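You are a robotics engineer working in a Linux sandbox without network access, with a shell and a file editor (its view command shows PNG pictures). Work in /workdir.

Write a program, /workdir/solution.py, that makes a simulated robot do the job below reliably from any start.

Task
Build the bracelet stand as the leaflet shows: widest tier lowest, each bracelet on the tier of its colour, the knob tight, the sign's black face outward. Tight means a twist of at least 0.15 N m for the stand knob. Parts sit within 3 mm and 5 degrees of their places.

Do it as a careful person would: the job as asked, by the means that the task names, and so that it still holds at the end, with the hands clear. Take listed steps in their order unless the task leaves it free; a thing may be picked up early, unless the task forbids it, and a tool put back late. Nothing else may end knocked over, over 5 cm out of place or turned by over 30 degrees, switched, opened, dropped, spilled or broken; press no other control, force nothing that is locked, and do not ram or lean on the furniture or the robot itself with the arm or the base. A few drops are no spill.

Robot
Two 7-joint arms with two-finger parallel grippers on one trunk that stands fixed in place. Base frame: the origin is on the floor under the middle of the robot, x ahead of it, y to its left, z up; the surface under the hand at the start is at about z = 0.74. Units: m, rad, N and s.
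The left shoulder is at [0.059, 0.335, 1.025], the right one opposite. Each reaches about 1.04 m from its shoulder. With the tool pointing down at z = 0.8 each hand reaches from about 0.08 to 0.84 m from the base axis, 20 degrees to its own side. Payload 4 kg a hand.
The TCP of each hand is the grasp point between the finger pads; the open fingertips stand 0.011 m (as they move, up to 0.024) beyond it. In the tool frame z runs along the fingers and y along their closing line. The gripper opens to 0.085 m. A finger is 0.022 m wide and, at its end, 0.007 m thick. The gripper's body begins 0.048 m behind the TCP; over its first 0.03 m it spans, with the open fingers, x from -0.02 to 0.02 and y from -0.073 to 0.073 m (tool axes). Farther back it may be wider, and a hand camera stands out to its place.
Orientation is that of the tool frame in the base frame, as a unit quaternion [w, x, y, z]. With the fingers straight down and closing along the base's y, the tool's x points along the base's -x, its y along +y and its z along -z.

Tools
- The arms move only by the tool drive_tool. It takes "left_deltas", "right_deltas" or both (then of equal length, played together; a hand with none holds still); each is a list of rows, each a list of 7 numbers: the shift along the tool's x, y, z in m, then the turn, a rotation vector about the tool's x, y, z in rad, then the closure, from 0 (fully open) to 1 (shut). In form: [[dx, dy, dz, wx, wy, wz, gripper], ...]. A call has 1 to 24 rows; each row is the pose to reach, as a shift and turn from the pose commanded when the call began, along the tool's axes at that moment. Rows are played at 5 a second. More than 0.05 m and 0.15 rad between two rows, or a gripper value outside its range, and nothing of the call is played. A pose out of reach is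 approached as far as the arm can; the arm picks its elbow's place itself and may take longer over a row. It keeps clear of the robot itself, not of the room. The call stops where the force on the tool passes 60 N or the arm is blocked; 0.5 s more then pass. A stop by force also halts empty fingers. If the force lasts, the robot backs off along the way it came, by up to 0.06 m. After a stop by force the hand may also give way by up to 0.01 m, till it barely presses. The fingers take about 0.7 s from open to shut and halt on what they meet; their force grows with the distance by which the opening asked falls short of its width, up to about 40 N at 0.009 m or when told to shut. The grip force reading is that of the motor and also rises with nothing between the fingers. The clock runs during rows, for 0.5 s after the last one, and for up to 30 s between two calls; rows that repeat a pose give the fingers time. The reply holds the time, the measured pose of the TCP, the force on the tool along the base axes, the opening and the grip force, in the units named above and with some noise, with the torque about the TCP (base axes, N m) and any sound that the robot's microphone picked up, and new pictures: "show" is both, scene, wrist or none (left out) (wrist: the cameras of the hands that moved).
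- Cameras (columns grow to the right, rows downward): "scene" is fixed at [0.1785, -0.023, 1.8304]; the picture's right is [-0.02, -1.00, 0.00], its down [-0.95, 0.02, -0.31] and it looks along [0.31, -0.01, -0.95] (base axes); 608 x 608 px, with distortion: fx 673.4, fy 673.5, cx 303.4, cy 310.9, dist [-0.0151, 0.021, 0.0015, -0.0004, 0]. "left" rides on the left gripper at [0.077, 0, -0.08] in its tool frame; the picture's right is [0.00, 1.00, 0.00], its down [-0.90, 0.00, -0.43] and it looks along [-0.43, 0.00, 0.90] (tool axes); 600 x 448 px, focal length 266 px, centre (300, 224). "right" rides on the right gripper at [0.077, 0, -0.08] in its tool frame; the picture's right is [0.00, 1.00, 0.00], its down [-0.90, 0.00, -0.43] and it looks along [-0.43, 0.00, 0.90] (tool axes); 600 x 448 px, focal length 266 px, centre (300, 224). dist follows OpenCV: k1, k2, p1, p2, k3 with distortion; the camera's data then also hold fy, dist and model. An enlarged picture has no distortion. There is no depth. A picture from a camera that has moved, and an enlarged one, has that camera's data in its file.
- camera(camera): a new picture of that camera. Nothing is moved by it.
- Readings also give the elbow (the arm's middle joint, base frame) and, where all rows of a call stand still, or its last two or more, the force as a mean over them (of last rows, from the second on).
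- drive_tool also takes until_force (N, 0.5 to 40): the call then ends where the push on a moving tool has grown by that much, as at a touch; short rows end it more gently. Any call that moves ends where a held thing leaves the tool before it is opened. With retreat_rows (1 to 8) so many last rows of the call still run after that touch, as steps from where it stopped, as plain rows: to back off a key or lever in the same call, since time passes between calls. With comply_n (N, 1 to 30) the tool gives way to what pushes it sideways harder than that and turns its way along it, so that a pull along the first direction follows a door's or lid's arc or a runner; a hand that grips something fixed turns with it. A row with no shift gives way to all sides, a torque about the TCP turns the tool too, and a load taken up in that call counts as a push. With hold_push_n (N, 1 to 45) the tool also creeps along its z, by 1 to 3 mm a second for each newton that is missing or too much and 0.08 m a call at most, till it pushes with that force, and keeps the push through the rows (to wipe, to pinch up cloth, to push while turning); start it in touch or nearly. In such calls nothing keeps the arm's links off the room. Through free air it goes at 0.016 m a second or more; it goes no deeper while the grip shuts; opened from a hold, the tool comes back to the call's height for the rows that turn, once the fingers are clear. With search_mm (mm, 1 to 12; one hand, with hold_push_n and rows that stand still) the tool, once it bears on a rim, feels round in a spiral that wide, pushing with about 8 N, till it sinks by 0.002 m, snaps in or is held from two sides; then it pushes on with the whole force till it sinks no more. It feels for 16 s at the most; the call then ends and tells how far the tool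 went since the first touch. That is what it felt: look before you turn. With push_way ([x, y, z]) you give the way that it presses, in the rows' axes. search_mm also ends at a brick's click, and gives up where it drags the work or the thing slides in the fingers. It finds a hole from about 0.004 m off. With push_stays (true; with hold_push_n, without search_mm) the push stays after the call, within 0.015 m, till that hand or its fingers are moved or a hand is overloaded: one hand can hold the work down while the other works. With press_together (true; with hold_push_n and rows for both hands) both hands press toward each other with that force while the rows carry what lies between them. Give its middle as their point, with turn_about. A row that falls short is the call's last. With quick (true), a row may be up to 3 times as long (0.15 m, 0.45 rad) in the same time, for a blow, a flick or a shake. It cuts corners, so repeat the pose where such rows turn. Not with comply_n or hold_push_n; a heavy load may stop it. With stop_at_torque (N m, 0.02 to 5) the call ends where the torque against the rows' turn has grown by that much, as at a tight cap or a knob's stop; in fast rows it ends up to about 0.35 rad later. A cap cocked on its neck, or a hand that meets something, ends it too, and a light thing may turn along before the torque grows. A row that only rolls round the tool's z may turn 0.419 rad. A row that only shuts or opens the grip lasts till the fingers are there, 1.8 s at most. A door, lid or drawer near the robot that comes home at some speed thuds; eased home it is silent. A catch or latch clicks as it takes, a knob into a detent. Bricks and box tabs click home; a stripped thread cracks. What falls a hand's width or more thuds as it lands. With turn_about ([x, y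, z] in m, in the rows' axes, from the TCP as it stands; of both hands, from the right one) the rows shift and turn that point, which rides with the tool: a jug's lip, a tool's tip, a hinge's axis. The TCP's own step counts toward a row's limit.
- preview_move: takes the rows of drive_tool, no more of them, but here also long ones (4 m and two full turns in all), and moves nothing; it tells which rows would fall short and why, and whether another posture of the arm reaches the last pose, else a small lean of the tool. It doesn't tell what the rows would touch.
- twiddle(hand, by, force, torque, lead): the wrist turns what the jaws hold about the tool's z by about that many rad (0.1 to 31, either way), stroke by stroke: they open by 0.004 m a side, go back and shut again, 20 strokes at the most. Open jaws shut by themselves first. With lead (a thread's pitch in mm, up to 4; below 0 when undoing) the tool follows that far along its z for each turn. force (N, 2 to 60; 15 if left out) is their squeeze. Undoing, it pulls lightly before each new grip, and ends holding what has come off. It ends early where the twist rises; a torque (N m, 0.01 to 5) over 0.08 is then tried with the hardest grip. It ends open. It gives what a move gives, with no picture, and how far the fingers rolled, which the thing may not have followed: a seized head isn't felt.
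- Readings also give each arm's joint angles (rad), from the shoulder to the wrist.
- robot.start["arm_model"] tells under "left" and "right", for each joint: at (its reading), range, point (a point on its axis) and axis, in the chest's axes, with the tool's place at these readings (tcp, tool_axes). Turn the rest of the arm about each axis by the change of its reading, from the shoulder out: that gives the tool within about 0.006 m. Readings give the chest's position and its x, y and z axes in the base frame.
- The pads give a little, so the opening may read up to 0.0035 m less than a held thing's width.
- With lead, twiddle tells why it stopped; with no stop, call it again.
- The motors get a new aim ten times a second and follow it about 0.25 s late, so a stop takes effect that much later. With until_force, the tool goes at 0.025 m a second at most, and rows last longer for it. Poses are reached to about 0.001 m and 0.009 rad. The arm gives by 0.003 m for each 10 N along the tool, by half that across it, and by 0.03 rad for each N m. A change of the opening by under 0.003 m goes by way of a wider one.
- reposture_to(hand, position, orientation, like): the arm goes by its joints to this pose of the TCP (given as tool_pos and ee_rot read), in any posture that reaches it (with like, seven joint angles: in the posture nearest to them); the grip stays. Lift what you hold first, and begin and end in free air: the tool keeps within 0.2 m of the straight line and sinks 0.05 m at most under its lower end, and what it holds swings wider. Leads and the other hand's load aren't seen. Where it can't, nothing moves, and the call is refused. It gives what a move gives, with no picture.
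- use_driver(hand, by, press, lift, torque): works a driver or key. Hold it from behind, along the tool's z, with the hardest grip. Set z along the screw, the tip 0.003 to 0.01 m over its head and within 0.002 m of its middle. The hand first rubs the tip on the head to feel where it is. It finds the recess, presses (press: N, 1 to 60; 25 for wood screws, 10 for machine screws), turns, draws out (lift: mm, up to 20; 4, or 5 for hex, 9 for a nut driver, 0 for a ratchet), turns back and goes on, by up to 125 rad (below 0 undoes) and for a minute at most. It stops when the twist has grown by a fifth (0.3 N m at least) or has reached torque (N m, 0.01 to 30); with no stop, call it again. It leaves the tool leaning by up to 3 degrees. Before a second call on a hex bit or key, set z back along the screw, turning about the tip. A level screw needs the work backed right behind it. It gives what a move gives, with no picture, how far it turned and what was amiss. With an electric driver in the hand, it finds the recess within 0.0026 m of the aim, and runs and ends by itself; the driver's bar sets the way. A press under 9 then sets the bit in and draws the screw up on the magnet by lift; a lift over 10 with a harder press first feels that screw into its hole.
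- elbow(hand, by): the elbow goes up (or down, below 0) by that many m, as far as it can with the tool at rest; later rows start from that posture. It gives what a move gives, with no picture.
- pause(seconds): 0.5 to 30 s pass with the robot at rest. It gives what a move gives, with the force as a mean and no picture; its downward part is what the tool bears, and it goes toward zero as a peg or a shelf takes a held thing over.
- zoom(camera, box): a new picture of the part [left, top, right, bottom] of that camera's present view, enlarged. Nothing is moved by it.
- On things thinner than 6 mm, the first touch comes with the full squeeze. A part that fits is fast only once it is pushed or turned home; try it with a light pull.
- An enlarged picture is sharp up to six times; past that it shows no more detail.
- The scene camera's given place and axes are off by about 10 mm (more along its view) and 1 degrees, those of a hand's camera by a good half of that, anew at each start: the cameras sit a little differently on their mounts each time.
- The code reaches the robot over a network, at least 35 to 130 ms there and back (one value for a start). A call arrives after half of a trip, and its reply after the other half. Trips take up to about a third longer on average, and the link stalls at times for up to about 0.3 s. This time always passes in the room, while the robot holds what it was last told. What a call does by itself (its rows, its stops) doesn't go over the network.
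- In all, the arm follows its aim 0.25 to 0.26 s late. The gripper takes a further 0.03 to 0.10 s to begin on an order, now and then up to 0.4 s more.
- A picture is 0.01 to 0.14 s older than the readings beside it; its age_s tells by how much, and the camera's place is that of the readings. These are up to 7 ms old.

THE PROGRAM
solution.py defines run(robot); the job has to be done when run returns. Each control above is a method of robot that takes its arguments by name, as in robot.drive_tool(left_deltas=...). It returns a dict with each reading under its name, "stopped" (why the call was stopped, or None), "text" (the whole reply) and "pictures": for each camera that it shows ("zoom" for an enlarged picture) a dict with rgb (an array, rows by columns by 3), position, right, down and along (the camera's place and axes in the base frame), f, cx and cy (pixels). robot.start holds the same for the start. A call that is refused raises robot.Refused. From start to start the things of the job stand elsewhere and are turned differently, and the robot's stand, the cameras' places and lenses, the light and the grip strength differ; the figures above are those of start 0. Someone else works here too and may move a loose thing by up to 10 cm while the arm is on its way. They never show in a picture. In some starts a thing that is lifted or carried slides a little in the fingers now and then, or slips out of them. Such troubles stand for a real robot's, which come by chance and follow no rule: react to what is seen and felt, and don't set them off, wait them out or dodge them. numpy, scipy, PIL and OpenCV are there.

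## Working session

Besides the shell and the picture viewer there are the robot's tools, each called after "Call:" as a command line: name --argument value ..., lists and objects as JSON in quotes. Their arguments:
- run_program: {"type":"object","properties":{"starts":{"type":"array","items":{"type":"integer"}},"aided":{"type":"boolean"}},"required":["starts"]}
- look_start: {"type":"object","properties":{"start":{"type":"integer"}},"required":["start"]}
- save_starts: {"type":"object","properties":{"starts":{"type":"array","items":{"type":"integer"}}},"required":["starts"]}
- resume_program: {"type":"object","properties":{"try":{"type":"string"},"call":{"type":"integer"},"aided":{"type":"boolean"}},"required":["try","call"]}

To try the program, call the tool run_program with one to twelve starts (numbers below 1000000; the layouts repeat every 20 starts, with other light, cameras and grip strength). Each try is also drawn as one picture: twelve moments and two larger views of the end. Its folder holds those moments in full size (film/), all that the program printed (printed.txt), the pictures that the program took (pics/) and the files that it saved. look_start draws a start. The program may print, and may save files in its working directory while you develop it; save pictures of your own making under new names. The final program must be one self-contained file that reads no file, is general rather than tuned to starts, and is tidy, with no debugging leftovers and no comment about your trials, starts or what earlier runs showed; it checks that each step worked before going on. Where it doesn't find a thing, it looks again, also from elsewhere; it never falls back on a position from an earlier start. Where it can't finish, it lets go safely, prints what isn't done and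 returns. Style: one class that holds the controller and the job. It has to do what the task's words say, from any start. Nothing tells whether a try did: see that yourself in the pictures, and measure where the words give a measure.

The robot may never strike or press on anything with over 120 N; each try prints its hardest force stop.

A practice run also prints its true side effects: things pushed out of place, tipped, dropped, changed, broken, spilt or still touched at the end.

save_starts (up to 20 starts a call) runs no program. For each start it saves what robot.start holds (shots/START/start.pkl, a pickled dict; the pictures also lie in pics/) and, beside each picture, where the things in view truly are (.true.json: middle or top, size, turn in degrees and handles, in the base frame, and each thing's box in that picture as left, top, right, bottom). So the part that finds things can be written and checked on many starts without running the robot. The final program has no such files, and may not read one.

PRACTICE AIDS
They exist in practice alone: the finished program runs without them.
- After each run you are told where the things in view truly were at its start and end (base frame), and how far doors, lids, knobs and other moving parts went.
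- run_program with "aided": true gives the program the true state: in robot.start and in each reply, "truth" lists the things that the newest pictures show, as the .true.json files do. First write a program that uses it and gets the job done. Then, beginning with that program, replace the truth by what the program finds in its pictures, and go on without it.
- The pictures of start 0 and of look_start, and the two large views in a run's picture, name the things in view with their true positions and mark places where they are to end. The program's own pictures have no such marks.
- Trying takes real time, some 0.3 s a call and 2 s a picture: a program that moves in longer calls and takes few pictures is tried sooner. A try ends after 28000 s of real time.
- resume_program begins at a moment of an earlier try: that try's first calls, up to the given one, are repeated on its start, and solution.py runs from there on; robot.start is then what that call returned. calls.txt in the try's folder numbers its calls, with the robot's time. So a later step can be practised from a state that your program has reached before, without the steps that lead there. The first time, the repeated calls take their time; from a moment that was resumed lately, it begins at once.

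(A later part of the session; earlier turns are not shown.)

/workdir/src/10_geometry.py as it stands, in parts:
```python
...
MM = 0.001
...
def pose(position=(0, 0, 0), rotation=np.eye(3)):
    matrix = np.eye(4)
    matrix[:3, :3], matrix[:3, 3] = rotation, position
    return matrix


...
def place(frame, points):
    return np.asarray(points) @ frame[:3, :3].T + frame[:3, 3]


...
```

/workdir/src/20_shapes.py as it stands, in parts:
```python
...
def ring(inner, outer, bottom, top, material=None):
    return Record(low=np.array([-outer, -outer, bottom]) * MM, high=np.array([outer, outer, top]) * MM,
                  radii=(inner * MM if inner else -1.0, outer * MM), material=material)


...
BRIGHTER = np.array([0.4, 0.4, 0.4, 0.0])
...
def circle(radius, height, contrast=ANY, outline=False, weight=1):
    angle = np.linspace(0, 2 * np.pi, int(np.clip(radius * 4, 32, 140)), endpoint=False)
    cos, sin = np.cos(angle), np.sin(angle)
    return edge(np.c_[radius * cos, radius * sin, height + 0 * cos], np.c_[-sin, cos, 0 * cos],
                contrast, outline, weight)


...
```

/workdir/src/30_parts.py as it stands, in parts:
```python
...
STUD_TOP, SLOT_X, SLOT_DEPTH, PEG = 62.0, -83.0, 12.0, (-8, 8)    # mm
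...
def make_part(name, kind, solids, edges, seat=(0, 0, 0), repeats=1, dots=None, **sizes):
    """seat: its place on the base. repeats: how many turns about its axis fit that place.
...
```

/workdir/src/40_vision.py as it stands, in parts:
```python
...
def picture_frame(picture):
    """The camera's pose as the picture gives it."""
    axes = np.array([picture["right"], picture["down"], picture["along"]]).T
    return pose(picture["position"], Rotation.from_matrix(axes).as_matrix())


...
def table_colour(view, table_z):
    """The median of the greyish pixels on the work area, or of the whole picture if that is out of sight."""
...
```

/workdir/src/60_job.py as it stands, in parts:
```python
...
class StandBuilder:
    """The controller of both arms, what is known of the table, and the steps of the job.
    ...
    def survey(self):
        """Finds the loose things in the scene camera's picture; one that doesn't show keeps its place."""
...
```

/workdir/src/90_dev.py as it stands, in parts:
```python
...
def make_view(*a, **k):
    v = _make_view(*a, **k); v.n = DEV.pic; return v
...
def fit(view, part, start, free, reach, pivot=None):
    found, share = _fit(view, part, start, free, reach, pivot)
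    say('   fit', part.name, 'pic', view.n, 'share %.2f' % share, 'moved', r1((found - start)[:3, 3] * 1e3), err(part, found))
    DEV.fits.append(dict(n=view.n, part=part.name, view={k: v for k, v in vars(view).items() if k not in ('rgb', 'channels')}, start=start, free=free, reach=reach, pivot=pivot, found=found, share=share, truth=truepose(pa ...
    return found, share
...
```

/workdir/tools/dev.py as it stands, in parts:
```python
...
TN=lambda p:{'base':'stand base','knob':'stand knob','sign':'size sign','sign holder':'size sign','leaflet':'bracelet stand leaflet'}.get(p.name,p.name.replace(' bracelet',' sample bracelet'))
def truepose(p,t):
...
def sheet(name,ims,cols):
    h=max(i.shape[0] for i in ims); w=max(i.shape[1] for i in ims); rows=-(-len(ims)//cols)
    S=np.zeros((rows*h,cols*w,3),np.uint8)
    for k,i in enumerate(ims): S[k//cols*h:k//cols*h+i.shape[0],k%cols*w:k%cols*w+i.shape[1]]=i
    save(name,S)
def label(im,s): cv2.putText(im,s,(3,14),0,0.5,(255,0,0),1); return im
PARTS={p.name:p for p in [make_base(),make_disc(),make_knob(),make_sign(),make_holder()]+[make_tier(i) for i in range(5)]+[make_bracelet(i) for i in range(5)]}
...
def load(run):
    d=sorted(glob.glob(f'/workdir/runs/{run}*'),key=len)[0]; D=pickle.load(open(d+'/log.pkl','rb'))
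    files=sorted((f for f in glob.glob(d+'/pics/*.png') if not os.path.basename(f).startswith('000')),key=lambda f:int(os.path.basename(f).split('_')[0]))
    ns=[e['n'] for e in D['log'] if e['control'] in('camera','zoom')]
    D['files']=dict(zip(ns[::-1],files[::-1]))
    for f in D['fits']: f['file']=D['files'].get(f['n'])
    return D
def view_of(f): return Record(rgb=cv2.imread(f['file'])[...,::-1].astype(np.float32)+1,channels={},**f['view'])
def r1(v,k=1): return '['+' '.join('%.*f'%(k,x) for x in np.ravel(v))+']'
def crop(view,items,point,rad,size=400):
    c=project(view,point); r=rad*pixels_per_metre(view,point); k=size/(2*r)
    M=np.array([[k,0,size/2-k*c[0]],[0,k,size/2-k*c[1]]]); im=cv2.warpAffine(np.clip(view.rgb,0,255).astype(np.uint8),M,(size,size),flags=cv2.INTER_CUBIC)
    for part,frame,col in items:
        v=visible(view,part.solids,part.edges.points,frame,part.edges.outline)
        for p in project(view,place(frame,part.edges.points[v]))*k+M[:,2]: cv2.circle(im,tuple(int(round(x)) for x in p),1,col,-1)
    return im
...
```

```bash
cd /workdir && cat src/50_plan.py src/90_dev.py; cat tools/ed.py tools/dev.py tools/summ.sh; ls runs exp tools
```

```text
# ---------------------------------------------------------------- reach and clearance

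SIDE = {"left": 1, "right": -1}
UPPER_ARM, FOREARM, WRIST_TO_TCP = 0.4208, 0.3144, 0.3095
ELBOW_SWIVEL = 20 * DEG
REST_JOINTS = [-1.4, 0.3, -1.1, 1.6, 0.3, 1.4, 1.9]
TRUNK_CLOUD = np.mgrid[-0.1:0.15:0.003, -0.45:0.45:0.003, 0.9:1].reshape(3, -1).T
MAP_CELL, MAP_CORNER, MAP_SHAPE = 3 * MM, np.array([-0.2, -1.0]), (480, 660)
ROW_SHIFT, ROW_TURN, ROWS_A_CALL = 0.044, 0.12, 18


def unit(vectors):
    return vectors / np.maximum(np.linalg.norm(vectors, axis=-1, keepdims=True), 1e-9)


def dot(first, second):
    return (first * second).sum(-1)


def shoulder_of(hand):
    return np.array([0.06, 0.335 * SIDE[hand], 1.025])


def rest_pose(hand):
    return pose((0.33, 0.55 * SIDE[hand], 1.1), attitude(SIDE[hand] * np.pi / 2))


def posture(hand, tools):
    """The elbow-up postures for these tool poses; strain is 0 at ease and 1 at a joint's limit."""
    shoulder, along = shoulder_of(hand), tools[..., :3, 2]
    wrist = tools[..., :3, 3] - WRIST_TO_TCP * along
    stretch = np.linalg.norm(wrist - shoulder, axis=-1)
    ray = unit(wrist - shoulder)
    leftward = unit(np.cross(UP, ray))
    swivel = (ELBOW_SWIVEL * SIDE[hand] - 0.9 * dot(along, leftward))[..., None]
    out = np.cos(swivel) * np.cross(ray, leftward) + np.sin(swivel) * leftward
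    foot = (UPPER_ARM ** 2 - FOREARM ** 2 + stretch ** 2) / (2 * stretch)
    elbow = shoulder + ray * foot[..., None] + out * np.sqrt(np.maximum(UPPER_ARM ** 2 - foot ** 2, 0))[..., None]
    forearm = unit(wrist - elbow)
    elbow_axis, bent = np.cross(out, ray), np.cross(forearm, along)
    hinge = unit(bent * np.sign(dot(bent, elbow_axis))[..., None] + 0.3 * elbow_axis)
    twist = np.arccos(np.clip(dot(hinge, elbow_axis), -1, 1))
    bend = np.arccos(np.clip(dot(forearm, along), -1, 1))
    roll = np.arctan2(dot(hinge, tools[..., :3, 0]), -dot(hinge, tools[..., :3, 1]))
    limits = ((stretch, 0.66, 0.722), (stretch, 0.36, 0.27), (twist, 0.8, 1.2), (bend, 1.7, 1.98),
              (np.abs(roll), 2.2, 2.9))
    strain = np.max([(value - easy) / (limit - easy) for value, easy, limit in limits], 0).clip(0)
    return Record(effort=2 * strain ** 2 + 20 * (strain > 1), roll=roll, elbow=elbow, wrist=wrist)


def map_cells(points):
    cells = np.clip(((points[..., :2] - MAP_CORNER) / MAP_CELL).astype(int), 0, np.array(MAP_SHAPE) - 1)
    return cells[..., 0], cells[..., 1]


def height_map(points):
    heights = np.zeros(MAP_SHAPE, np.float32)
    points = points[np.argsort(points[:, 2])]
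    heights[map_cells(points)] = points[:, 2]
    return heights


def widened(heights, margin):
    size = 2 * round(margin / MAP_CELL) + 1
    return cv2.dilate(heights, cv2.getStructuringElement(cv2.MORPH_ELLIPSE, (size, size))) + min(margin, 0.015)


def rise_needed(heights, hand, body, tool):
    """How far the tool has to rise for the hand's body and the forearm to be over the heights."""
    arm = posture(hand, tool)
    points = np.vstack([place(tool, body), np.linspace(arm.wrist, arm.elbow, 30) - 0.07 * UP])
    return (heights[map_cells(points)] - points[:, 2]).max()


def crowding(heights, body):
    """A function that gives the cost of a tool pose: the nearer to things, the more."""
    maps = [(widened(heights, margin * MM), cost) for margin, cost in ((21, 0), (12, 0.5), (6, 2), (3, 5))]
    return lambda hand, tool: next((cost for wide, cost in maps if rise_needed(wide, hand, body, tool) <= 0), 30)


def cheapest(costs, more_cost):
    """The index with the least cost, where the slow more_cost(*index) is added only as far as needed."""
    best = (np.inf, None)
    for flat in np.argsort(costs, axis=None)[:400]:
        index = np.unravel_index(flat, costs.shape)
        if costs[index] >= best[0]:
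            break
        best = min(best, (costs[index] + more_cost(*index), index), key=lambda pair: pair[0])
    return best[1]


def swing(hand, start, goal, angle, ease, leaning):
    """Poses from start to goal round the shoulder, yawing by angle.

    An ease under 1 changes the reach early. leaning is the share of the way in which the tool
    gives up its first tilt, and that in which it takes on its last.
    """
    centre = shoulder_of(hand) * [1, 1, 0]
    (x0, y0, z0), (x1, y1, z1) = start[:3, 3] - centre, goal[:3, 3] - centre
    first, last = (turn_vector(attitude(tool_yaw(tool)).T @ tool[:3, :3]) for tool in (start, goal))
    count = int(max(apart(start, goal) / 0.035, np.hypot(angle, np.linalg.norm(last - first)) / 0.11)) + 2
    path = []
    for share in np.linspace(0, 1, count):
        eased = share ** ease if ease >= 1 else 1 - (1 - share) ** (1 / ease)
        radius = np.interp(eased, (0, 1), (np.hypot(x0, y0), np.hypot(x1, y1)))
        bearing = np.interp(share, (0, 1), (np.arctan2(y0, x0), np.arctan2(y1, x1)))
        position = centre + [radius * np.cos(bearing), radius * np.sin(bearing), z0 + (z1 - z0) * share]
        tilt = first * ramp(share, leaning, 0) + last * ramp(share, 1 - leaning, 1)
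        path.append(pose(position, attitude(tool_yaw(start) + angle * share) @ turn(tilt)))
    path = np.array(path)
    arm = posture(hand, path[1:-1]).wrist - shoulder_of(hand)
    stretch = np.linalg.norm(arm, axis=1, keepdims=True)
    path[1:-1, :2, 3] += unit(arm[:, :2]) * (np.clip(stretch, 0.31, 0.7) - stretch)
    return path


def route(hand, start, goal, body, heights):
    """The easiest way from start to goal that keeps the body over the heights."""
    short = wrapped(tool_yaw(goal) - tool_yaw(start))
    options = []
    for angle in (short, short - np.copysign(2 * np.pi, short)):
        for ease, leaning in ((1, 1), (0.4, 1), (2.5, 1), (1, 0.3), (0.4, 0.3), (2.5, 0.3)):
            path = swing(hand, start, goal, angle, ease, leaning)
            needed = path[:, 2, 3] + [max(rise_needed(heights, hand, body, tool), 0) for tool in path]
            rows = np.arange(len(path))
            path[:, 2, 3] = (needed - 0.035 * np.maximum(np.abs(rows - rows[:, None]) - 1, 0)).max(1)
            cost = posture(hand, path).effort.max() + 0.02 * len(path) + 3 * (path[:, 2, 3].max() - 1) + 0.1 * (ease != 1)
            options.append((cost, list(path)))
            if posture(hand, path).effort.max() < 1:
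                break
    path = min(options, key=lambda option: option[0])[1]
    # A pose is repeated where the way bends, since the arm follows late and would cut the corner.
    if apart(start, path[0]) > 0.005:
        path.insert(0, path[0])
    return path + [path[-1]] * int(apart(goal, path[-1]) > 0.005) + [goal]


def in_rows(poses):
    """The poses after the first, with as many between them as the limits of a row ask for."""
    rows = []
    for first, second in zip(poses, poses[1:]):
        step = difference(first, second)
        count = int(max(np.linalg.norm(step[:3]) / ROW_SHIFT, np.linalg.norm(step[3:]) / ROW_TURN)) + 1
        rows += [nudged(first, step * (i + 1) / count) for i in range(count)]
    return rows


def grasp_at(point, rotation, width):
    """The tool pose whose pads hold this point near their tips."""
    return pose(point - rotation[:, 2] * (fingertip(width) - 7 * MM), rotation)


def grasps_of(part):
    """The tool poses that hold a part, in its own frame, and what each costs."""
    options = []
    if part.kind == "sign":
        for side in (-1, 1):
            for lean in (45, 50, 55, 60, 65):
                grasp = grasp_at(np.array([0, 20 * side, 36]) * MM, attitude(side * np.pi / 2, -lean * DEG), part.width)
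                options.append((grasp, 0.01 * lean))
    else:
        for yaw in np.arange(0, 360, 10) * DEG:
            off_knot = abs(np.sin(yaw)) if part.kind == "bracelet" else 0
            for tilt in np.array((0, -12, 12, -24, 24)) * DEG:
                height = part.floor + 7 * MM * np.cos(tilt) + 9 * MM * abs(np.sin(tilt))
                if off_knot < 0.8:
                    options.append((grasp_at(UP * height, attitude(yaw, tilt), part.width),
                                    (20 if part.kind == "knob" else 6) * tilt ** 2 + 0.5 * off_knot))
    return tuple(np.array(column) for column in zip(*options))


def aimed(spot, yaw, tilt, distance, right=0.0, down=0.0):
    """The tool pose whose camera sees a spot from this distance, off its axis by these slopes."""
    rotation = attitude(yaw, tilt)
    ray = unit(CAMERA_AXIS + [0, right, 0] + down * np.cross(CAMERA_AXIS, [0, 1, 0]))
    return pose(spot - rotation @ (CAMERA_PLACE + distance * ray), rotation)


def viewpoints(part):
    """Tool poses from which a part on the table can be measured, and what each costs."""
    tilts = {"tier": (17, 5), "sign": (20, 0, -20, -40)}.get(part.kind, (-17, -5))
    spot, near = place(part.pose, part.cloud.mean(0)), 0.21 if part.kind == "tier" else 0.19
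    options = []
    for yaw in np.arange(0, 360, 15) * DEG:
        for rank, tilt in enumerate(tilts):
            for distance, cost in ((near, 0), (0.3, 1.5)):
                tool = aimed(spot, yaw, tilt * DEG, distance)
                facing = unit(place(inverse(part.pose) @ tool, CAMERA_PLACE))[0]
                options.append((tool, cost + (2 * ramp(facing, -0.3, 0.1) if part.kind == "sign" else rank)))
    return tuple(np.array(column) for column in zip(*options))


def vantage(part, tools, rise=0.07):
    """From where a hand that holds a part for these placing poses sees the stand past it."""
    result = np.array(tools)
    across, along = result[..., :3, 0], result[..., :3, 2]
    if part.kind == "sign":
        result[..., 2, 3] += part.entry + rise
    else:
        back = (part.entry + rise + CAMERA_PLACE[0] * across[..., 2:]) / along[..., 2:]
        result[..., :3, 3] += back * along - CAMERA_PLACE[0] * across
    return result




# ================================================================ development hooks
import pickle, time, functools, os, traceback
DEV = Record(truth={}, calls=0, log=[], fits=[], builder=None, depth=0, pic=0)
TN = lambda p: {'base': 'stand base', 'knob': 'stand knob', 'sign': 'size sign', 'sign holder': 'size sign', 'leaflet': 'bracelet stand leaflet'}.get(p.name, p.name.replace(' bracelet', ' sample bracelet'))
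def truepose(p):
    t = DEV.truth.get(TN(p))
    if t is None: return None
    y = np.radians(t['yaw']); c = np.array([*t['centre'][:2], t['foot_top_z'][0]])
    if p.kind in ('base', 'sign', 'holder', 'leaflet'): y += np.pi / 2
    T = upright(c, y)
    off = {'base': (0.019, 0, 0), 'bracelet': (-0.0022, 0, 0.002), 'leaflet': (-0.0965, 0, 0), 'holder': (0, 0, -0.004)}.get(p.kind, (0, 0, 0))
    return T @ pose(off)
def r1(v, k=1): return '[' + ' '.join('%.*f' % (k, x) for x in np.ravel(v)) + ']'
def err(p, frame):
    T = truepose(p)
    if T is None or frame is None: return ''
    return 'err%s yaw%+.1f tilt %.0f/%s' % (r1((frame - T)[:3, 3] * 1e3), np.degrees(wrapped(yaw_of(frame) - yaw_of(T), 2 * np.pi / p.repeats)), np.degrees(lean_of(frame)), DEV.truth[TN(p)]['tilt'])
def say(*a):
    with open('dev.txt', 'a') as f: print('%4d %6.1f' % (DEV.calls, DEV.builder.readings.get('clock', 0)), *a, file=f)
def take_truth(r):
    t = r.get('truth') or []
    for x in (t if isinstance(t, list) else t.get('things', [])): DEV.truth[x['name']] = x
_call = StandBuilder.call
def call(self, control, **a):
    t0 = time.time()
    try: r = _call(self, control, **a)
    except RuntimeError as e: say('REFUSED', e); raise
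    DEV.calls += 1; take_truth(r)
    if r.get('pictures'): DEV.pic = DEV.calls
    DEV.log.append(dict(n=DEV.calls, control=control, args=a, real=time.time() - t0, reply={k: v for k, v in r.items() if k != 'pictures'}))
    more = extra(r)
    if control not in ('camera', 'zoom') and more and not ('changed by as much' in more and '|' not in more): say('  ', control, 'says:', more[:300])
    return r
StandBuilder.call = call
_make_view = make_view
def make_view(*a, **k):
    v = _make_view(*a, **k); v.n = DEV.pic; return v
_fit = fit
def fit(view, part, start, free, reach, pivot=None):
    found, share = _fit(view, part, start, free, reach, pivot)
    say('   fit', part.name, 'pic', view.n, 'share %.2f' % share, 'moved', r1((found - start)[:3, 3] * 1e3), err(part, found))
    DEV.fits.append(dict(n=view.n, part=part.name, view={k: v for k, v in vars(view).items() if k not in ('rgb', 'channels')}, start=start, free=free, reach=reach, pivot=pivot, found=found, share=share, truth=truepose(part), t=DEV.truth.get(TN(part))))
    return found, share
_adjust = adjust_camera
def adjust_camera(sightings, spots, loose, spread):
    step, moved, errors = _adjust(sightings, spots, loose, spread)
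    say('   adjust', r1(step[:3] * 1e3, 2), r1(np.degrees(step[3:]), 2), 'z %.4f' % moved[0, 2], 'px', r1(errors, 2))
    return step, moved, errors
def traced(name, after=None):
    inner = getattr(StandBuilder, name)
    def outer(self, *a, **k):
        try: r = inner(self, *a, **k)
        except RuntimeError as e:
            if not getattr(e, 'said', 0): say('!!', name, e); e.said = 1
            raise
        if after: say(name, after(self, r, *a))
        return r
    setattr(StandBuilder, name, outer)
def state(s, h): return '%s %s w%.1f F%s' % (h, r1(s.tool(h)[:3, 3] * 1e3), s.width(h) * 1e3, r1(s.readings[h + '_force']))
def surveyed(s, r):
    bad = [(t.name, None if t.pose is None else int(apart(t.pose, truepose(t)) * 1e3)) for t in s.things if t.pose is None or (truepose(t) is not None and t.kind != 'leaflet' and apart(t.pose, truepose(t)) > 0.006)]
    return 'off: %s clutter %d' % (bad, len(s.clutter))
traced('survey', surveyed)
traced('plan', lambda s, r, p, hands: '%s: %s yaw %.0f lean %.0f seat %.0f' % (p.name, r[0], np.degrees(tool_yaw(p.pose @ r[1])), 180 - np.degrees(lean_of(r[1])), np.degrees(yaw_of(r[2]))))
traced('measure', lambda s, r, h, p, g: p.name + ' ' + err(p, p.pose))
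traced('settle', lambda s, r, h, g, tol: 'left %s %.2f deg' % (r1((s.tool(h) - g)[:3, 3] * 1e3), np.degrees(np.linalg.norm(difference(s.tool(h), g)[3:]))))
traced('lower', lambda s, r, h, *a: '%s %s' % (r, state(s, h)))
traced('grip', lambda s, r, h, o: state(s, h) + ' gf %.0f' % s.readings[h + '_gripper_force'])
traced('measure_held', lambda s, r, h, v: 'local %s lean %.1f' % (r1(s.held.local[:3, 3] * 1e3), np.degrees(lean_of(s.held.part.pose))))
for name in ('set_down', 'work_in'): traced(name, lambda s, r, h, p, g: '%s off %s' % (r, r1((s.tool(h) - g)[:3, 3] * 1e3)))
traced('start_thread', lambda s, r, h, g: '%s off %s' % (r, r1((s.tool(h) - g)[:3, 3] * 1e3)))
def inspected(s, r, h, p, seat, g):
    T, B = truepose(p), truepose(s.base); o = difference(s.base.pose @ seat, p.pose)
    seen = '== %s %s seen %s %s' % (p.name, r, r1(o[:3] * 1e3), r1(np.degrees(o[3:])))
    if T is None or B is None: return seen
    d = inverse(B @ seat) @ T
    return '%s TRUE off seat %s yaw %.0f tilt %s; base %s' % (seen, r1(d[:3, 3] * 1e3), np.degrees(wrapped(yaw_of(d), 2 * np.pi / p.repeats)), DEV.truth[TN(p)]['tilt'], r1(B[:2, 3] * 1e3, 0))
traced('inspect', inspected)
for name in ('play', 'insert', 'tighten', 'look_around', 'measure_stand', 'move', 'pick', 'calibrate', 'mount_part', 'travel'): traced(name)
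_mount = StandBuilder.mount_part
def mount_part(self, part):
    if part.mounted: return
    pickle.dump(dict(calls=DEV.calls, vars={k: v for k, v in vars(self).items() if k != 'robot'}, start=self.robot.start), open('state_%d.pkl' % DEV.calls, 'wb')) if DEV_STATES else None
    say('==== begin', part.name, 'cpu %.0f real %.0f' % (time.process_time(), time.time() - DEV.t0))
    return _mount(self, part)
StandBuilder.mount_part = mount_part
class Proxy:
    def __init__(s, robot, start): s._r, s.start = robot, start
    def __getattr__(s, k): return getattr(s._r, k)
def restore(robot, path):
    S = pickle.load(open(path, 'rb')); b = StandBuilder(Proxy(robot, S['start'])); V = S['vars']
    for k in ('commanded', 'opening', 'mount', 'table_z', 'doubt', 'clutter', 'readings'): setattr(b, k, V[k])
    old = {t.name: t for t in V['things']}
    for t in b.things:
        if t.name in old: t.pose, t.mounted = old[t.name].pose, old[t.name].mounted
    for t in b.steps:
        if t.mounted: b.base.dots = masked(b.base.dots, place(t.seat, t.dots.points))
    DEV.calls = S['calls']; b.prepare = lambda: None
    return b
def truth_now(b, *parts):
    b.call('camera', camera='scene')
    say('   truth', *['%s %s yaw %s tilt %s;' % (p.name, DEV.truth[TN(p)]['centre'], DEV.truth[TN(p)]['yaw'], DEV.truth[TN(p)]['tilt']) for p in parts])
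def extra(r): return ' | '.join(l for l in r['text'].split('\n') if not l.startswith(('left_', 'right_', 'chest', 'clock', 'left joints', 'right joints')))
def run(robot):
    global ATTEMPTS
    DEV.t0 = time.time(); b = DEV.builder = restore(robot, DEV_RESUME) if DEV_RESUME else StandBuilder(robot); take_truth(robot.start)
    ATTEMPTS = DEV_ATTEMPTS or ATTEMPTS
    try: experiment(b)
    except Exception: traceback.print_exc()
    finally:
        say('end cpu %.0f real %.0f' % (time.process_time(), time.time() - DEV.t0))
        pickle.dump(dict(log=DEV.log, fits=DEV.fits), open('log.pkl', 'wb'))
def experiment(b): b.build()
DEV_ATTEMPTS, DEV_STATES, DEV_RESUME = 4, True, None
def sub(f,a,b):
    f='/workdir/src/'+{'G':'10_geometry','S':'20_shapes','T':'30_parts','V':'40_vision','P':'50_plan','J':'60_job','D':'90_dev'}[f]+'.py'
    s=open(f).read(); assert s.count(a)==1,(f,a,s.count(a)); open(f,'w').write(s.replace(a,b))
import pickle,json,time,glob
exec(''.join(open(f).read() for f in sorted(glob.glob('/workdir/src/[1-7]*.py'))))
TN=lambda p:{'base':'stand base','knob':'stand knob','sign':'size sign','sign holder':'size sign','leaflet':'bracelet stand leaflet'}.get(p.name,p.name.replace(' bracelet',' sample bracelet'))
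def truepose(p,t):
    y=np.radians(t['yaw']); c=np.array([*t['centre'][:2],t['foot_top_z'][0]])
    if p.kind in('base','sign','holder','leaflet'): y+=np.pi/2
    T=upright(c,y)
    if p.kind=='base': T=T@pose((0.019,0,0))
    if p.kind=='bracelet': T=T@pose((-0.0022,0,0.002))
    if p.kind=='leaflet': T=T@pose((-0.0965,0,0))
    if p.kind=='holder': T=T@pose((0,0,-0.004))
    return T
def overlay(view,items,scale=1,white=200):
    im=np.clip(view.rgb*(white if view.rgb.max()<10 else 1),0,255).astype(np.uint8)
    im=cv2.resize(im,None,fx=scale,fy=scale,interpolation=cv2.INTER_CUBIC)
    for part,frame,col in items:
        v=visible(view,part.solids,part.edges.points,frame,part.edges.outline)
        for p in project(view,place(frame,part.edges.points[v])):
            cv2.circle(im,tuple(int(x) for x in np.round((p+0.5)*scale-0.5)),0 if scale<2 else 1,col,-1)
    return im
def save(name,im): cv2.imwrite(name,im[...,::-1])
def sheet(name,ims,cols):
    h=max(i.shape[0] for i in ims); w=max(i.shape[1] for i in ims); rows=-(-len(ims)//cols)
    S=np.zeros((rows*h,cols*w,3),np.uint8)
    for k,i in enumerate(ims): S[k//cols*h:k//cols*h+i.shape[0],k%cols*w:k%cols*w+i.shape[1]]=i
    save(name,S)
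def label(im,s): cv2.putText(im,s,(3,14),0,0.5,(255,0,0),1); return im
PARTS={p.name:p for p in [make_base(),make_disc(),make_knob(),make_sign(),make_holder()]+[make_tier(i) for i in range(5)]+[make_bracelet(i) for i in range(5)]}
import os
def load(run):
    d=sorted(glob.glob(f'/workdir/runs/{run}*'),key=len)[0]; D=pickle.load(open(d+'/log.pkl','rb'))
    files=sorted((f for f in glob.glob(d+'/pics/*.png') if not os.path.basename(f).startswith('000')),key=lambda f:int(os.path.basename(f).split('_')[0]))
    ns=[e['n'] for e in D['log'] if e['control'] in('camera','zoom')]
    D['files']=dict(zip(ns[::-1],files[::-1]))
    for f in D['fits']: f['file']=D['files'].get(f['n'])
    return D
def view_of(f): return Record(rgb=cv2.imread(f['file'])[...,::-1].astype(np.float32)+1,channels={},**f['view'])
def r1(v,k=1): return '['+' '.join('%.*f'%(k,x) for x in np.ravel(v))+']'
def crop(view,items,point,rad,size=400):
    c=project(view,point); r=rad*pixels_per_metre(view,point); k=size/(2*r)
    M=np.array([[k,0,size/2-k*c[0]],[0,k,size/2-k*c[1]]]); im=cv2.warpAffine(np.clip(view.rgb,0,255).astype(np.uint8),M,(size,size),flags=cv2.INTER_CUBIC)
    for part,frame,col in items:
        v=visible(view,part.solids,part.edges.points,frame,part.edges.outline)
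        for p in project(view,place(frame,part.edges.points[v]))*k+M[:,2]: cv2.circle(im,tuple(int(round(x)) for x in p),1,col,-1)
    return im
def scatter(x,y,c=None,name='',size=380):
    im=np.full((size,size,3),255,np.uint8); x,y=np.array(x,float),np.array(y,float)
    X=30+(x-x.min())/(np.ptp(x)+1e-9)*(size-40); Y=size-25-(y-y.min())/(np.ptp(y)+1e-9)*(size-50)
    C=cv2.applyColorMap(np.uint8((c-c.min())/(np.ptp(c)+1e-9)*255)[:,None],cv2.COLORMAP_JET)[:,0,::-1] if c is not None else np.zeros((len(x),3))
    for a,b,k in zip(X,Y,C): cv2.circle(im,(int(a),int(b)),2,tuple(int(v) for v in k),-1)
    cv2.putText(im,'%s x %.2f..%.2f y %.2f..%.2f'%(name,x.min(),x.max(),y.min(),y.max()),(3,14),0,0.4,(0,0,0),1); return im
#!/bin/bash
# summ.sh RUN : errors and odd replies
for d in /workdir/runs/$1*; do echo "--- $(basename $d) $(grep 'end cpu' $d/dev.txt | cut -c1-60)"; grep -E '!!|REFUSED|says|== .* False' $d/dev.txt | grep -v -E 'fingers rolled.*strokes: [0-9]+$|first touch|torque asked' | cut -c1-${2:-170}; done
exp:
knob.py
tier.py

runs:
002_start1
003_start0
004_start0
005_start0
006_start1
007_start0
008_start0
009_start0
010_start0
011_start0
012_start2
012_start3
013_start10
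013_start11
013_start12
013_start13
013_start18
013_start19
013_start4
013_start5
013_start6
013_start7
013_start8
013_start9

tools:
build.sh
dev.py
ed.py
events.py
explib.py
geo.py
mont.py
plancheck.py
show.py
summ.sh
views.py
```

Call:
save_starts --starts '[20,21,22,23,24,25,26,27,28,29,30,31,32,33,34,35,36,37,38,39]'

```text
shots/20: start.pkl, pics/000_scene.true.json, pics/000_right.true.json, pics/000_left.true.json
shots/21: start.pkl, pics/000_scene.true.json, pics/000_right.true.json, pics/000_left.true.json
shots/22: start.pkl, pics/000_scene.true.json, pics/000_right.true.json, pics/000_left.true.json
shots/23: start.pkl, pics/000_scene.true.json, pics/000_right.true.json, pics/000_left.true.json
shots/24: start.pkl, pics/000_scene.true.json, pics/000_right.true.json, pics/000_left.true.json
shots/25: start.pkl, pics/000_scene.true.json, pics/000_right.true.json, pics/000_left.true.json
shots/26: start.pkl, pics/000_scene.true.json, pics/000_right.true.json, pics/000_left.true.json
shots/27: start.pkl, pics/000_scene.true.json, pics/000_right.true.json, pics/000_left.true.json
shots/28: start.pkl, pics/000_scene.true.json, pics/000_right.true.json, pics/000_left.true.json
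shots/29: start.pkl, pics/000_scene.true.json, pics/000_right.true.json, pics/000_left.true.json
shots/30: start.pkl, pics/000_scene.true.json, pics/000_right.true.json, pics/000_left.true.json
shots/31: start.pkl, pics/000_scene.true.json, pics/000_right.true.json, pics/000_left.true.json
shots/32: start.pkl, pics/000_scene.true.json, pics/000_right.true.json, pics/000_left.true.json
shots/33: start.pkl, pics/000_scene.true.json, pics/000_right.true.json, pics/000_left.true.json
shots/34: start.pkl, pics/000_scene.true.json, pics/000_right.true.json, pics/000_left.true.json
shots/35: start.pkl, pics/000_scene.true.json, pics/000_right.true.json, pics/000_left.true.json
shots/36: start.pkl, pics/000_scene.true.json, pics/000_right.true.json, pics/000_left.true.json
shots/37: start.pkl, pics/000_scene.true.json, pics/000_right.true.json, pics/000_left.true.json
shots/38: start.pkl, pics/000_scene.true.json, pics/000_right.true.json, pics/000_left.true.json
shots/39: start.pkl, pics/000_scene.true.json, pics/000_right.true.json, pics/000_left.true.json
```

```bash
cd /workdir && ls shots shots/0 shots/0/pics; cat tools/views.py | head -40; ls runs/013_start4/pics | head; cat runs/013_start4/pics/$(ls runs/013_start4/pics | grep json | sed -n 6p)
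```

```text
shots:
0
1
10
11
12
13
14
15
16
17
18
19
2
20
21
22
23
24
25
26
27
28
29
3
30
31
32
33
34
35
36
37
38
39
4
5
6
7
8
9

shots/0:
pics
start.pkl

shots/0/pics:
000_left.json
000_left.png
000_left.true.json
000_right.json
000_right.png
000_right.true.json
000_scene.json
000_scene.png
000_scene.true.json
exec(open('/workdir/tools/dev.py').read())
L=pickle.load(open('runs/005_start0/log.pkl','rb'))
T={t['name']:t for t in json.load(open('shots/0/pics/000_scene.true.json'))['things']}
P={'purple':make_tier(0),'teal':make_tier(1),'pink':make_tier(3),'white':make_tier(4),'teal br':make_bracelet(1),'white br':make_bracelet(4),'purple br':make_bracelet(0),'sign':make_sign(),'base':make_base(),'knob':make_knob(),'disc':make_disc()}
FIX={'left':pose(np.array((-0.7,0.41,-0.8))*MM,turn(np.array((0.016,0.07,0.122))*DEG)),'right':pose(np.array((-2.54,2.23,0.2))*MM,turn(np.array((-0.098,0.42,0.221))*DEG))}
OFF={'left':np.array([-0.8,0.8,0.1])*MM,'right':np.array([1.0,-0.1,0.1])*MM}
white={}; V=[]
for i,e in enumerate(L):
    w=e['tag'].split(' ',2)
    if len(w)<3 or w[2] not in P: continue
    kind,h,n=w; pic=list(e['pics'].values())[0]
    if kind=='pic':
        base=picture_frame(pic); cam=base@FIX[h]
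    else: cam=picture_frame(pic)@FIX[h]; assert np.abs(picture_frame(pic)-base).max()<1e-3
    V.append((i,kind,n,make_view(pic,shifted(cam,OFF[h])),P[n],truepose(P[n],T[TN(P[n])])))
000_left.json
000_left.png
000_right.json
000_right.png
000_scene.json
000_scene.png
008_scene.json
008_scene.png
013_left.json
013_left.png
{"position": [0.4518, 0.1959, 0.9098], "right": [-0.9853, 0.1706, 0.0013], "down": [0.1545, 0.8898, 0.4294], "along": [0.0721, 0.4233, -0.9031], "f": 266.3, "cx": 300.0, "cy": 224.0, "age_s": 0.052}
```

Call:
save_starts --starts '[40,41,42,43,44,45,46,47,48,49,50,51,52,53,54,55,56,57,58,59]'

```text
shots/40: start.pkl, pics/000_scene.true.json, pics/000_right.true.json, pics/000_left.true.json
shots/41: start.pkl, pics/000_scene.true.json, pics/000_right.true.json, pics/000_left.true.json
shots/42: start.pkl, pics/000_scene.true.json, pics/000_right.true.json, pics/000_left.true.json
shots/43: start.pkl, pics/000_scene.true.json, pics/000_right.true.json, pics/000_left.true.json
shots/44: start.pkl, pics/000_scene.true.json, pics/000_right.true.json, pics/000_left.true.json
shots/45: start.pkl, pics/000_scene.true.json, pics/000_right.true.json, pics/000_left.true.json
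shots/46: start.pkl, pics/000_scene.true.json, pics/000_right.true.json, pics/000_left.true.json
shots/47: start.pkl, pics/000_scene.true.json, pics/000_right.true.json, pics/000_left.true.json
shots/48: start.pkl, pics/000_scene.true.json, pics/000_right.true.json, pics/000_left.true.json
shots/49: start.pkl, pics/000_scene.true.json, pics/000_right.true.json, pics/000_left.true.json
shots/50: start.pkl, pics/000_scene.true.json, pics/000_right.true.json, pics/000_left.true.json
shots/51: start.pkl, pics/000_scene.true.json, pics/000_right.true.json, pics/000_left.true.json
shots/52: start.pkl, pics/000_scene.true.json, pics/000_right.true.json, pics/000_left.true.json
shots/53: start.pkl, pics/000_scene.true.json, pics/000_right.true.json, pics/000_left.true.json
shots/54: start.pkl, pics/000_scene.true.json, pics/000_right.true.json, pics/000_left.true.json
shots/55: start.pkl, pics/000_scene.true.json, pics/000_right.true.json, pics/000_left.true.json
shots/56: start.pkl, pics/000_scene.true.json, pics/000_right.true.json, pics/000_left.true.json
shots/57: start.pkl, pics/000_scene.true.json, pics/000_right.true.json, pics/000_left.true.json
shots/58: start.pkl, pics/000_scene.true.json, pics/000_right.true.json, pics/000_left.true.json
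shots/59: start.pkl, pics/000_scene.true.json, pics/000_right.true.json, pics/000_left.true.json
```

```bash
cd /workdir && cat > /tmp/expo.py <<'E'
exec(open('/workdir/tools/dev.py').read())
for s in range(60):
    f=f'/workdir/shots/{s}/start.pkl'
    if not os.path.exists(f): continue
    S=pickle.load(open(f,'rb')); out=[]
    for c in('scene','left','right'):
        p=S['pictures'][c]; v=make_view(p,picture_frame(p)); t=table_colour(v,0.74)
        out.append('%s %s clip%.2f'%(c[0],r1(t,0),(v.rgb.max(-1)>254).mean()))
    print(s,*out)
E
python3 /tmp/expo.py
```

```text
0 s [163 179 183] clip0.09 l [167 164 159] clip0.00 r [159 171 172] clip0.00
1 s [174 180 183] clip0.06 l [166 169 175] clip0.00 r [184 182 182] clip0.00
2 s [163 171 173] clip0.04 l [155 158 155] clip0.00 r [134 137 134] clip0.00
3 s [143 145 142] clip0.00 l [115 126 126] clip0.00 r [157 163 159] clip0.00
4 s [164 171 168] clip0.01 l [175 170 164] clip0.00 r [231 233 232] clip0.37
5 s [153 157 156] clip0.03 l [157 165 165] clip0.00 r [154 162 165] clip0.00
6 s [175 182 188] clip0.08 l [170 179 180] clip0.00 r [184 192 197] clip0.04
7 s [197 196 191] clip0.13 l [138 145 146] clip0.00 r [160 159 156] clip0.00
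8 s [130 133 134] clip0.00 l [143 141 137] clip0.00 r [139 138 136] clip0.00
9 s [150 156 158] clip0.03 l [166 166 165] clip0.00 r [182 179 178] clip0.05
10 s [140 146 146] clip0.00 l [159 162 159] clip0.00 r [163 166 165] clip0.00
11 s [153 163 167] clip0.03 l [140 149 153] clip0.00 r [162 167 167] clip0.00
12 s [138 140 136] clip0.00 l [144 146 142] clip0.00 r [155 160 154] clip0.00
13 s [152 163 165] clip0.01 l [138 147 146] clip0.00 r [160 170 172] clip0.00
14 s [155 165 165] clip0.00 l [151 154 158] clip0.00 r [175 175 176] clip0.00
15 s [153 152 139] clip0.00 l [149 150 144] clip0.00 r [158 158 150] clip0.00
16 s [140 147 151] clip0.00 l [149 157 163] clip0.00 r [149 149 151] clip0.00
17 s [175 183 188] clip0.11 l [175 190 195] clip0.05 r [196 213 217] clip0.19
18 s [139 146 149] clip0.00 l [147 151 150] clip0.00 r [156 163 164] clip0.00
19 s [150 159 161] clip0.03 l [165 168 165] clip0.00 r [153 144 134] clip0.00
20 s [175 184 187] clip0.05 l [203 220 228] clip0.08 r [175 179 182] clip0.00
21 s [156 165 168] clip0.02 l [163 170 173] clip0.00 r [158 164 166] clip0.00
22 s [147 145 143] clip0.01 l [164 151 142] clip0.00 r [160 161 163] clip0.00
23 s [172 173 168] clip0.06 l [130 138 139] clip0.00 r [174 178 173] clip0.05
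24 s [154 157 159] clip0.03 l [171 177 179] clip0.04 r [155 162 164] clip0.01
25 s [146 155 160] clip0.07 l [139 147 147] clip0.00 r [172 175 175] clip0.00
26 s [157 150 144] clip0.00 l [143 143 138] clip0.00 r [169 172 169] clip0.02
27 s [164 165 165] clip0.01 l [146 148 149] clip0.00 r [168 169 169] clip0.00
28 s [148 154 156] clip0.01 l [165 181 186] clip0.06 r [164 172 172] clip0.00
29 s [128 130 131] clip0.00 l [135 140 142] clip0.00 r [118 123 125] clip0.00
30 s [152 151 148] clip0.00 l [150 154 153] clip0.00 r [171 191 199] clip0.04
31 s [148 155 149] clip0.03 l [135 137 132] clip0.00 r [151 158 156] clip0.00
32 s [153 152 148] clip0.02 l [149 148 144] clip0.00 r [146 147 143] clip0.00
33 s [142 146 148] clip0.00 l [143 152 154] clip0.00 r [129 132 133] clip0.00
34 s [141 143 142] clip0.00 l [137 146 146] clip0.00 r [129 135 133] clip0.00
35 s [169 171 164] clip0.04 l [168 173 170] clip0.00 r [161 163 158] clip0.00
36 s [144 147 151] clip0.01 l [154 160 163] clip0.00 r [165 170 171] clip0.05
37 s [138 141 136] clip0.00 l [165 166 157] clip0.00 r [146 159 158] clip0.00
38 s [143 146 149] clip0.00 l [151 161 168] clip0.08 r [134 137 140] clip0.00
39 s [168 171 174] clip0.05 l [202 207 207] clip0.10 r [188 189 187] clip0.03
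40 s [154 162 164] clip0.09 l [154 161 160] clip0.00 r [140 152 154] clip0.00
41 s [151 153 151] clip0.00 l [158 161 163] clip0.00 r [151 159 166] clip0.00
42 s [156 163 166] clip0.00 l [163 166 168] clip0.00 r [159 169 173] clip0.00
43 s [141 149 148] clip0.05 l [182 185 178] clip0.04 r [166 176 172] clip0.00
44 s [155 164 166] clip0.07 l [141 142 136] clip0.00 r [148 154 150] clip0.00
45 s [159 166 168] clip0.00 l [158 167 174] clip0.00 r [164 174 177] clip0.01
46 s [154 166 174] clip0.03 l [176 186 191] clip0.04 r [168 173 177] clip0.00
47 s [170 170 172] clip0.01 l [152 159 165] clip0.00 r [194 201 206] clip0.08
48 s [151 157 159] clip0.00 l [167 181 187] clip0.03 r [156 163 165] clip0.00
49 s [143 151 157] clip0.03 l [146 152 155] clip0.00 r [151 160 168] clip0.02
50 s [159 166 167] clip0.04 l [169 167 166] clip0.00 r [172 173 168] clip0.00
51 s [157 160 162] clip0.03 l [135 139 140] clip0.00 r [149 155 157] clip0.00
52 s [139 149 152] clip0.04 l [135 147 150] clip0.00 r [135 143 143] clip0.00
53 s [152 161 160] clip0.00 l [162 168 165] clip0.00 r [179 191 196] clip0.05
54 s [143 150 157] clip0.05 l [164 161 161] clip0.00 r [180 183 188] clip0.08
55 s [146 154 156] clip0.00 l [132 140 141] clip0.00 r [154 164 164] clip0.00
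56 s [159 166 167] clip0.00 l [171 178 181] clip0.00 r [200 202 202] clip0.10
57 s [150 152 148] clip0.00 l [160 167 167] clip0.00 r [174 176 172] clip0.04
58 s [167 174 173] clip0.00 l [161 176 182] clip0.00 r [160 167 167] clip0.00
59 s [194 189 180] clip0.08 l [179 178 171] clip0.01 r [164 152 144] clip0.00
```

```bash
cd /workdir && cat > tools/surveytest.py <<'E'
exec(open('/workdir/tools/dev.py').read())
import sys
class R:
    class Refused(Exception): pass
    def __init__(s,S): s.start=S
    def pause(s,**k): return {}
    def camera(s,camera): return {'pictures':s.start['pictures']}
for s in eval(sys.argv[1]):
    S=pickle.load(open(f'/workdir/shots/{s}/start.pkl','rb')); b=StandBuilder(R(S))
    T={t['name']:t for t in json.load(open(f'/workdir/shots/{s}/pics/000_scene.true.json'))['things']}
    b.survey(); out=[]; offs={}
    for p in b.things:
        t=T.get(TN(p))
        if p.pose is None: out.append(p.name+(' none' if t else ' none(hidden)'))
        elif t is None: out.append(p.name+' ghost')
        else: offs[p.name]=(p.pose-truepose(p,t))[:2,3]*1e3
    m=np.median(list(offs.values()),0)
    out+=['%s off %.0f'%(n,np.linalg.norm(o-m)) for n,o in offs.items() if np.linalg.norm(o-m)>(40 if n=='leaflet' else 15)]
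    print(s,r1(m,0),out,flush=True)
E
(timeout 570 python3 tools/surveytest.py 'range(20,60)' > /tmp/survey.txt 2>&1 &) ; grep -n -A28 'begin knob' runs/013_start11/dev.txt | cut -c1-190 | head -60; python3 - <<'E'
import pickle
D=pickle.load(open('/workdir/runs/013_start11/log.pkl','rb'))
for e in D['log']:
    if e['control']=='twiddle': print({k:v for k,v in e['reply'].items() if k not in('truth','text') and not k.startswith('chest')}); print(e['reply']['text'][-300:]); break
E
```

```text
277: 407  829.6 ==== begin knob cpu 191 real 1463
278- 409  830.7 survey off: [] clutter 6912
279- 409  830.7 plan knob: right yaw -60 lean 0 seat 15
280- 414  846.7    fit knob pic 414 share 0.75 moved [1.0 0.0 -0.0] err[0.0 0.0 -0.0] yaw+3.0 tilt 0/0
281- 414  846.7 measure knob err[0.0 0.0 -0.0] yaw+3.0 tilt 0/0
282- 414  846.7 plan knob: right yaw -60 lean 0 seat 15
283- 417  851.8    fit knob pic 417 share 0.52 moved [0.3 -0.7 -0.0] err[0.4 -0.6 -0.0] yaw+3.0 tilt 0/0
284- 419  854.1 settle left [-1.3 0.2 -0.8] 0.28 deg
285- 420  856.0 lower False right [566.1 -117.4 768.5] w48.3 F[-1.2 0.7 -0.3]
286- 421  857.2 grip right [566.0 -117.3 768.4] w28.1 F[-1.5 0.5 0.0] gf 25
287- 425  862.6    fit knob pic 425 share 0.71 moved [0.6 -0.9 -0.2] err[1.2 -0.8 0.2] yaw+3.5 tilt 0/0
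288- 425  862.6 measure_held local [-3.2 -0.1 28.6] lean 0.3
289- 425  862.6    fit base pic 425 share 0.92 moved [-0.0 -0.2 0.1] err[0.0 -0.5 -0.2] yaw+0.1 tilt 0/0
290- 425  862.6    fit top disc pic 425 share 0.71 moved [-0.3 0.1 0.0] err[-0.3 -0.4 -0.2] yaw-6.9 tilt 0/0
291- 427  866.7 lower False right [412.9 -108.6 988.8] w28.1 F[-0.4 0.8 -1.2]
292- 428  867.7 settle left [0.6 0.2 -0.5] 0.37 deg
293- 429  869.5 lower True right [416.5 -108.5 982.8] w28.1 F[0.4 0.0 1.1]
294- 429  869.5 set_down False off [1.0 -0.7 7.5]
295- 430  886.7    drive_tool says: the right tool went since the first touch: [0.0002, 0.0005, -0.0035]
296- 432  891.5 lower True right [421.0 -107.9 979.1] w27.7 F[-0.2 -0.4 1.5]
297- 432  891.5 start_thread True off [5.5 -0.1 3.8]
298- 433  892.6 grip right [421.6 -109.0 979.1] w39.2 F[-0.7 0.1 -0.2] gf 0
299- 435  894.6 settle left [-0.2 -0.3 0.2] 0.46 deg
300- 436  957.1    twiddle says: fingers rolled: 15.708 | strokes: 6
301- 437 1029.0    twiddle says: fingers rolled: 15.708 | strokes: 6
302- 438 1079.3    twiddle says: fingers rolled: 5.603 | strokes: 5 | stopped: the twist at the wrist rose to the torque asked for
303- 439 1081.0 grip right [417.5 -110.5 977.9] w27.7 F[-0.4 0.0 -0.5] gf 24
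304- 445 1091.5 grip right [418.1 -110.6 978.7] w47.5 F[0.3 -0.4 -1.0] gf 0
305- 449 1093.7    fit knob pic 449 share 0.86 moved [-0.0 0.0 -0.4] err[-0.3 0.7 -0.7] yaw-1.9 tilt 0/0
{'stopped': None, 'clock': 957.1, 'left_tool_pos': [0.3297, 0.5501, 1.1], 'left_ee_rot': [-0.002, -0.706, 0.708, 0.0], 'left_force': [-0.1, 0.2, -0.2], 'left_mean force': [0.11, -0.17, 0.0], 'left_ft_torque': [0.0, -0.02, 0.03], 'left_grip_width': 0.0557, 'left_gripper_force': 0.0, 'left_joint angles': [-1.555, 0.199, -1.049, 1.567, 0.171, 1.48, 2.07], 'left_elbow': [0.0538, 0.4086, 1.4359], 'right_tool_pos': [0.4181, -0.1102, 0.9799], 'right_ee_rot': [0.006, -0.393, 0.919, -0.002], 'right_force': [-0.7, -0.5, -0.4], 'right_mean force': [-0.04, 0.05, -0.03], 'right_ft_torque': [-0.02, 0.01, 0.0], 'right_grip_width': 0.0427, 'right_gripper_force': 0.1, 'right_joint angles': [0.754, 0.321, 0.269, 1.702, -0.087, 1.119, -2.793], 'right_elbow': [0.1618, -0.2403, 1.4236], 'fingers rolled': 15.708, 'strokes': 6}
0]
right_grip_width: 0.0427
right_gripper_force: 0.1
right_joint angles: [0.754, 0.321, 0.269, 1.702, -0.087, 1.119, -2.793]
right_elbow: [0.1618, -0.2403, 1.4236]
chest position: [-0.0001, 0.0, 1.0248]
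chest axes: [[1.0, 0.0, 0.0], [0.0, 1.0, 0.0], [0.0, 0.0, 1.0]]
fingers rolled: 15.708
strokes: 6
```

```bash
cd /workdir && cat > /tmp/stud.py <<'E'
exec(open('/workdir/tools/dev.py').read())
ims=[]
stud=make_part("stud","stud",[ring(0,4,0,STUD_TOP)],[circle(3.1,STUD_TOP,-BRIGHTER)])
for run in ['012_start2','012_start3']+['013_start%d'%s for s in (4,5,6,7,8,9,10,11,12,13,18,19)]:
    try: D=load(run)
    except Exception as e: print(run,e); continue
    F=D['fits']
    for i,f in enumerate(F):
        if f['part']=='top disc' and i>=2 and F[i-2]['part']=='knob' and F[i-2]['n']==f['n']:
            e=[x for x in D['log'] if x['n']==f['n']][0]; T=e['reply']['truth']; T=T if isinstance(T,list) else T['things']; T={t['name']:t for t in T}
            if 'white tier' not in T: print(run,'no truth'); continue
            W=truepose(PARTS['white tier'],T['white tier']); v=view_of(f)
            start=f['found']@pose((0,0,-0.033))
            found,share=fit(v,stud,start,freedom:=np.array([4e-3,4e-3,1e-4,0,0,0]),3*MM)
            print(run,f['n'],'disc-white true',r1((f['truth']-W)[:2,3]*1e3),'discfit-white',r1((start-W)[:2,3]*1e3),'stud',r1((found-W)[:2,3]*1e3),'%.2f'%share,'base err',r1((F[i-1]['found']-F[i-1]['truth'])[:2,3]*1e3))
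            ims.append(label(crop(v,[(stud,found,(255,0,0))],place(W,[0,0,0.06]),0.022,240),run))
            break
sheet('/tmp/stud.png',ims,5)
E
python3 /tmp/stud.py
```

```text
012_start2 398 disc-white true [0.0 -1.0] discfit-white [-0.1 -1.0] stud [0.1 -0.9] 0.78 base err [0.3 0.6]
013_start4 483 disc-white true [1.0 0.0] discfit-white [0.9 0.3] stud [0.2 0.3] 0.97 base err [-0.5 -0.7]
013_start5 402 disc-white true [0.0 0.0] discfit-white [-0.2 0.1] stud [0.4 -0.2] 0.59 base err [-0.1 -0.4]
013_start6 395 disc-white true [-1.0 0.0] discfit-white [-0.5 0.1] stud [-0.2 0.3] 0.97 base err [-0.7 0.5]
013_start7 380 disc-white true [-1.0 0.0] discfit-white [-1.0 -0.1] stud [-0.4 -0.1] 0.62 base err [0.3 0.1]
013_start8 447 disc-white true [-1.0 0.0] discfit-white [-0.8 0.1] stud [-0.8 0.1] 0.00 base err [0.5 -1.5]
013_start10 394 disc-white true [0.0 1.0] discfit-white [-0.5 0.8] stud [-0.5 0.4] 0.59 base err [-0.0 1.0]
013_start11 425 disc-white true [0.0 0.0] discfit-white [-0.3 -0.4] stud [-0.1 -0.5] 0.97 base err [0.0 -0.5]
013_start12 385 disc-white true [-1.0 0.0] discfit-white [-0.7 -0.0] stud [-1.0 -0.1] 0.66 base err [0.3 -0.5]
013_start13 409 disc-white true [0.0 -1.0] discfit-white [-0.3 -0.8] stud [0.2 -0.3] 0.66 base err [0.1 -0.4]
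013_start18 393 disc-white true [0.0 1.0] discfit-white [0.0 0.4] stud [0.1 0.5] 0.97 base err [0.1 0.1]
013_start19 387 disc-white true [0.0 0.0] discfit-white [-0.8 -0.5] stud [-0.8 0.0] 1.00 base err [0.1 -0.6]
```

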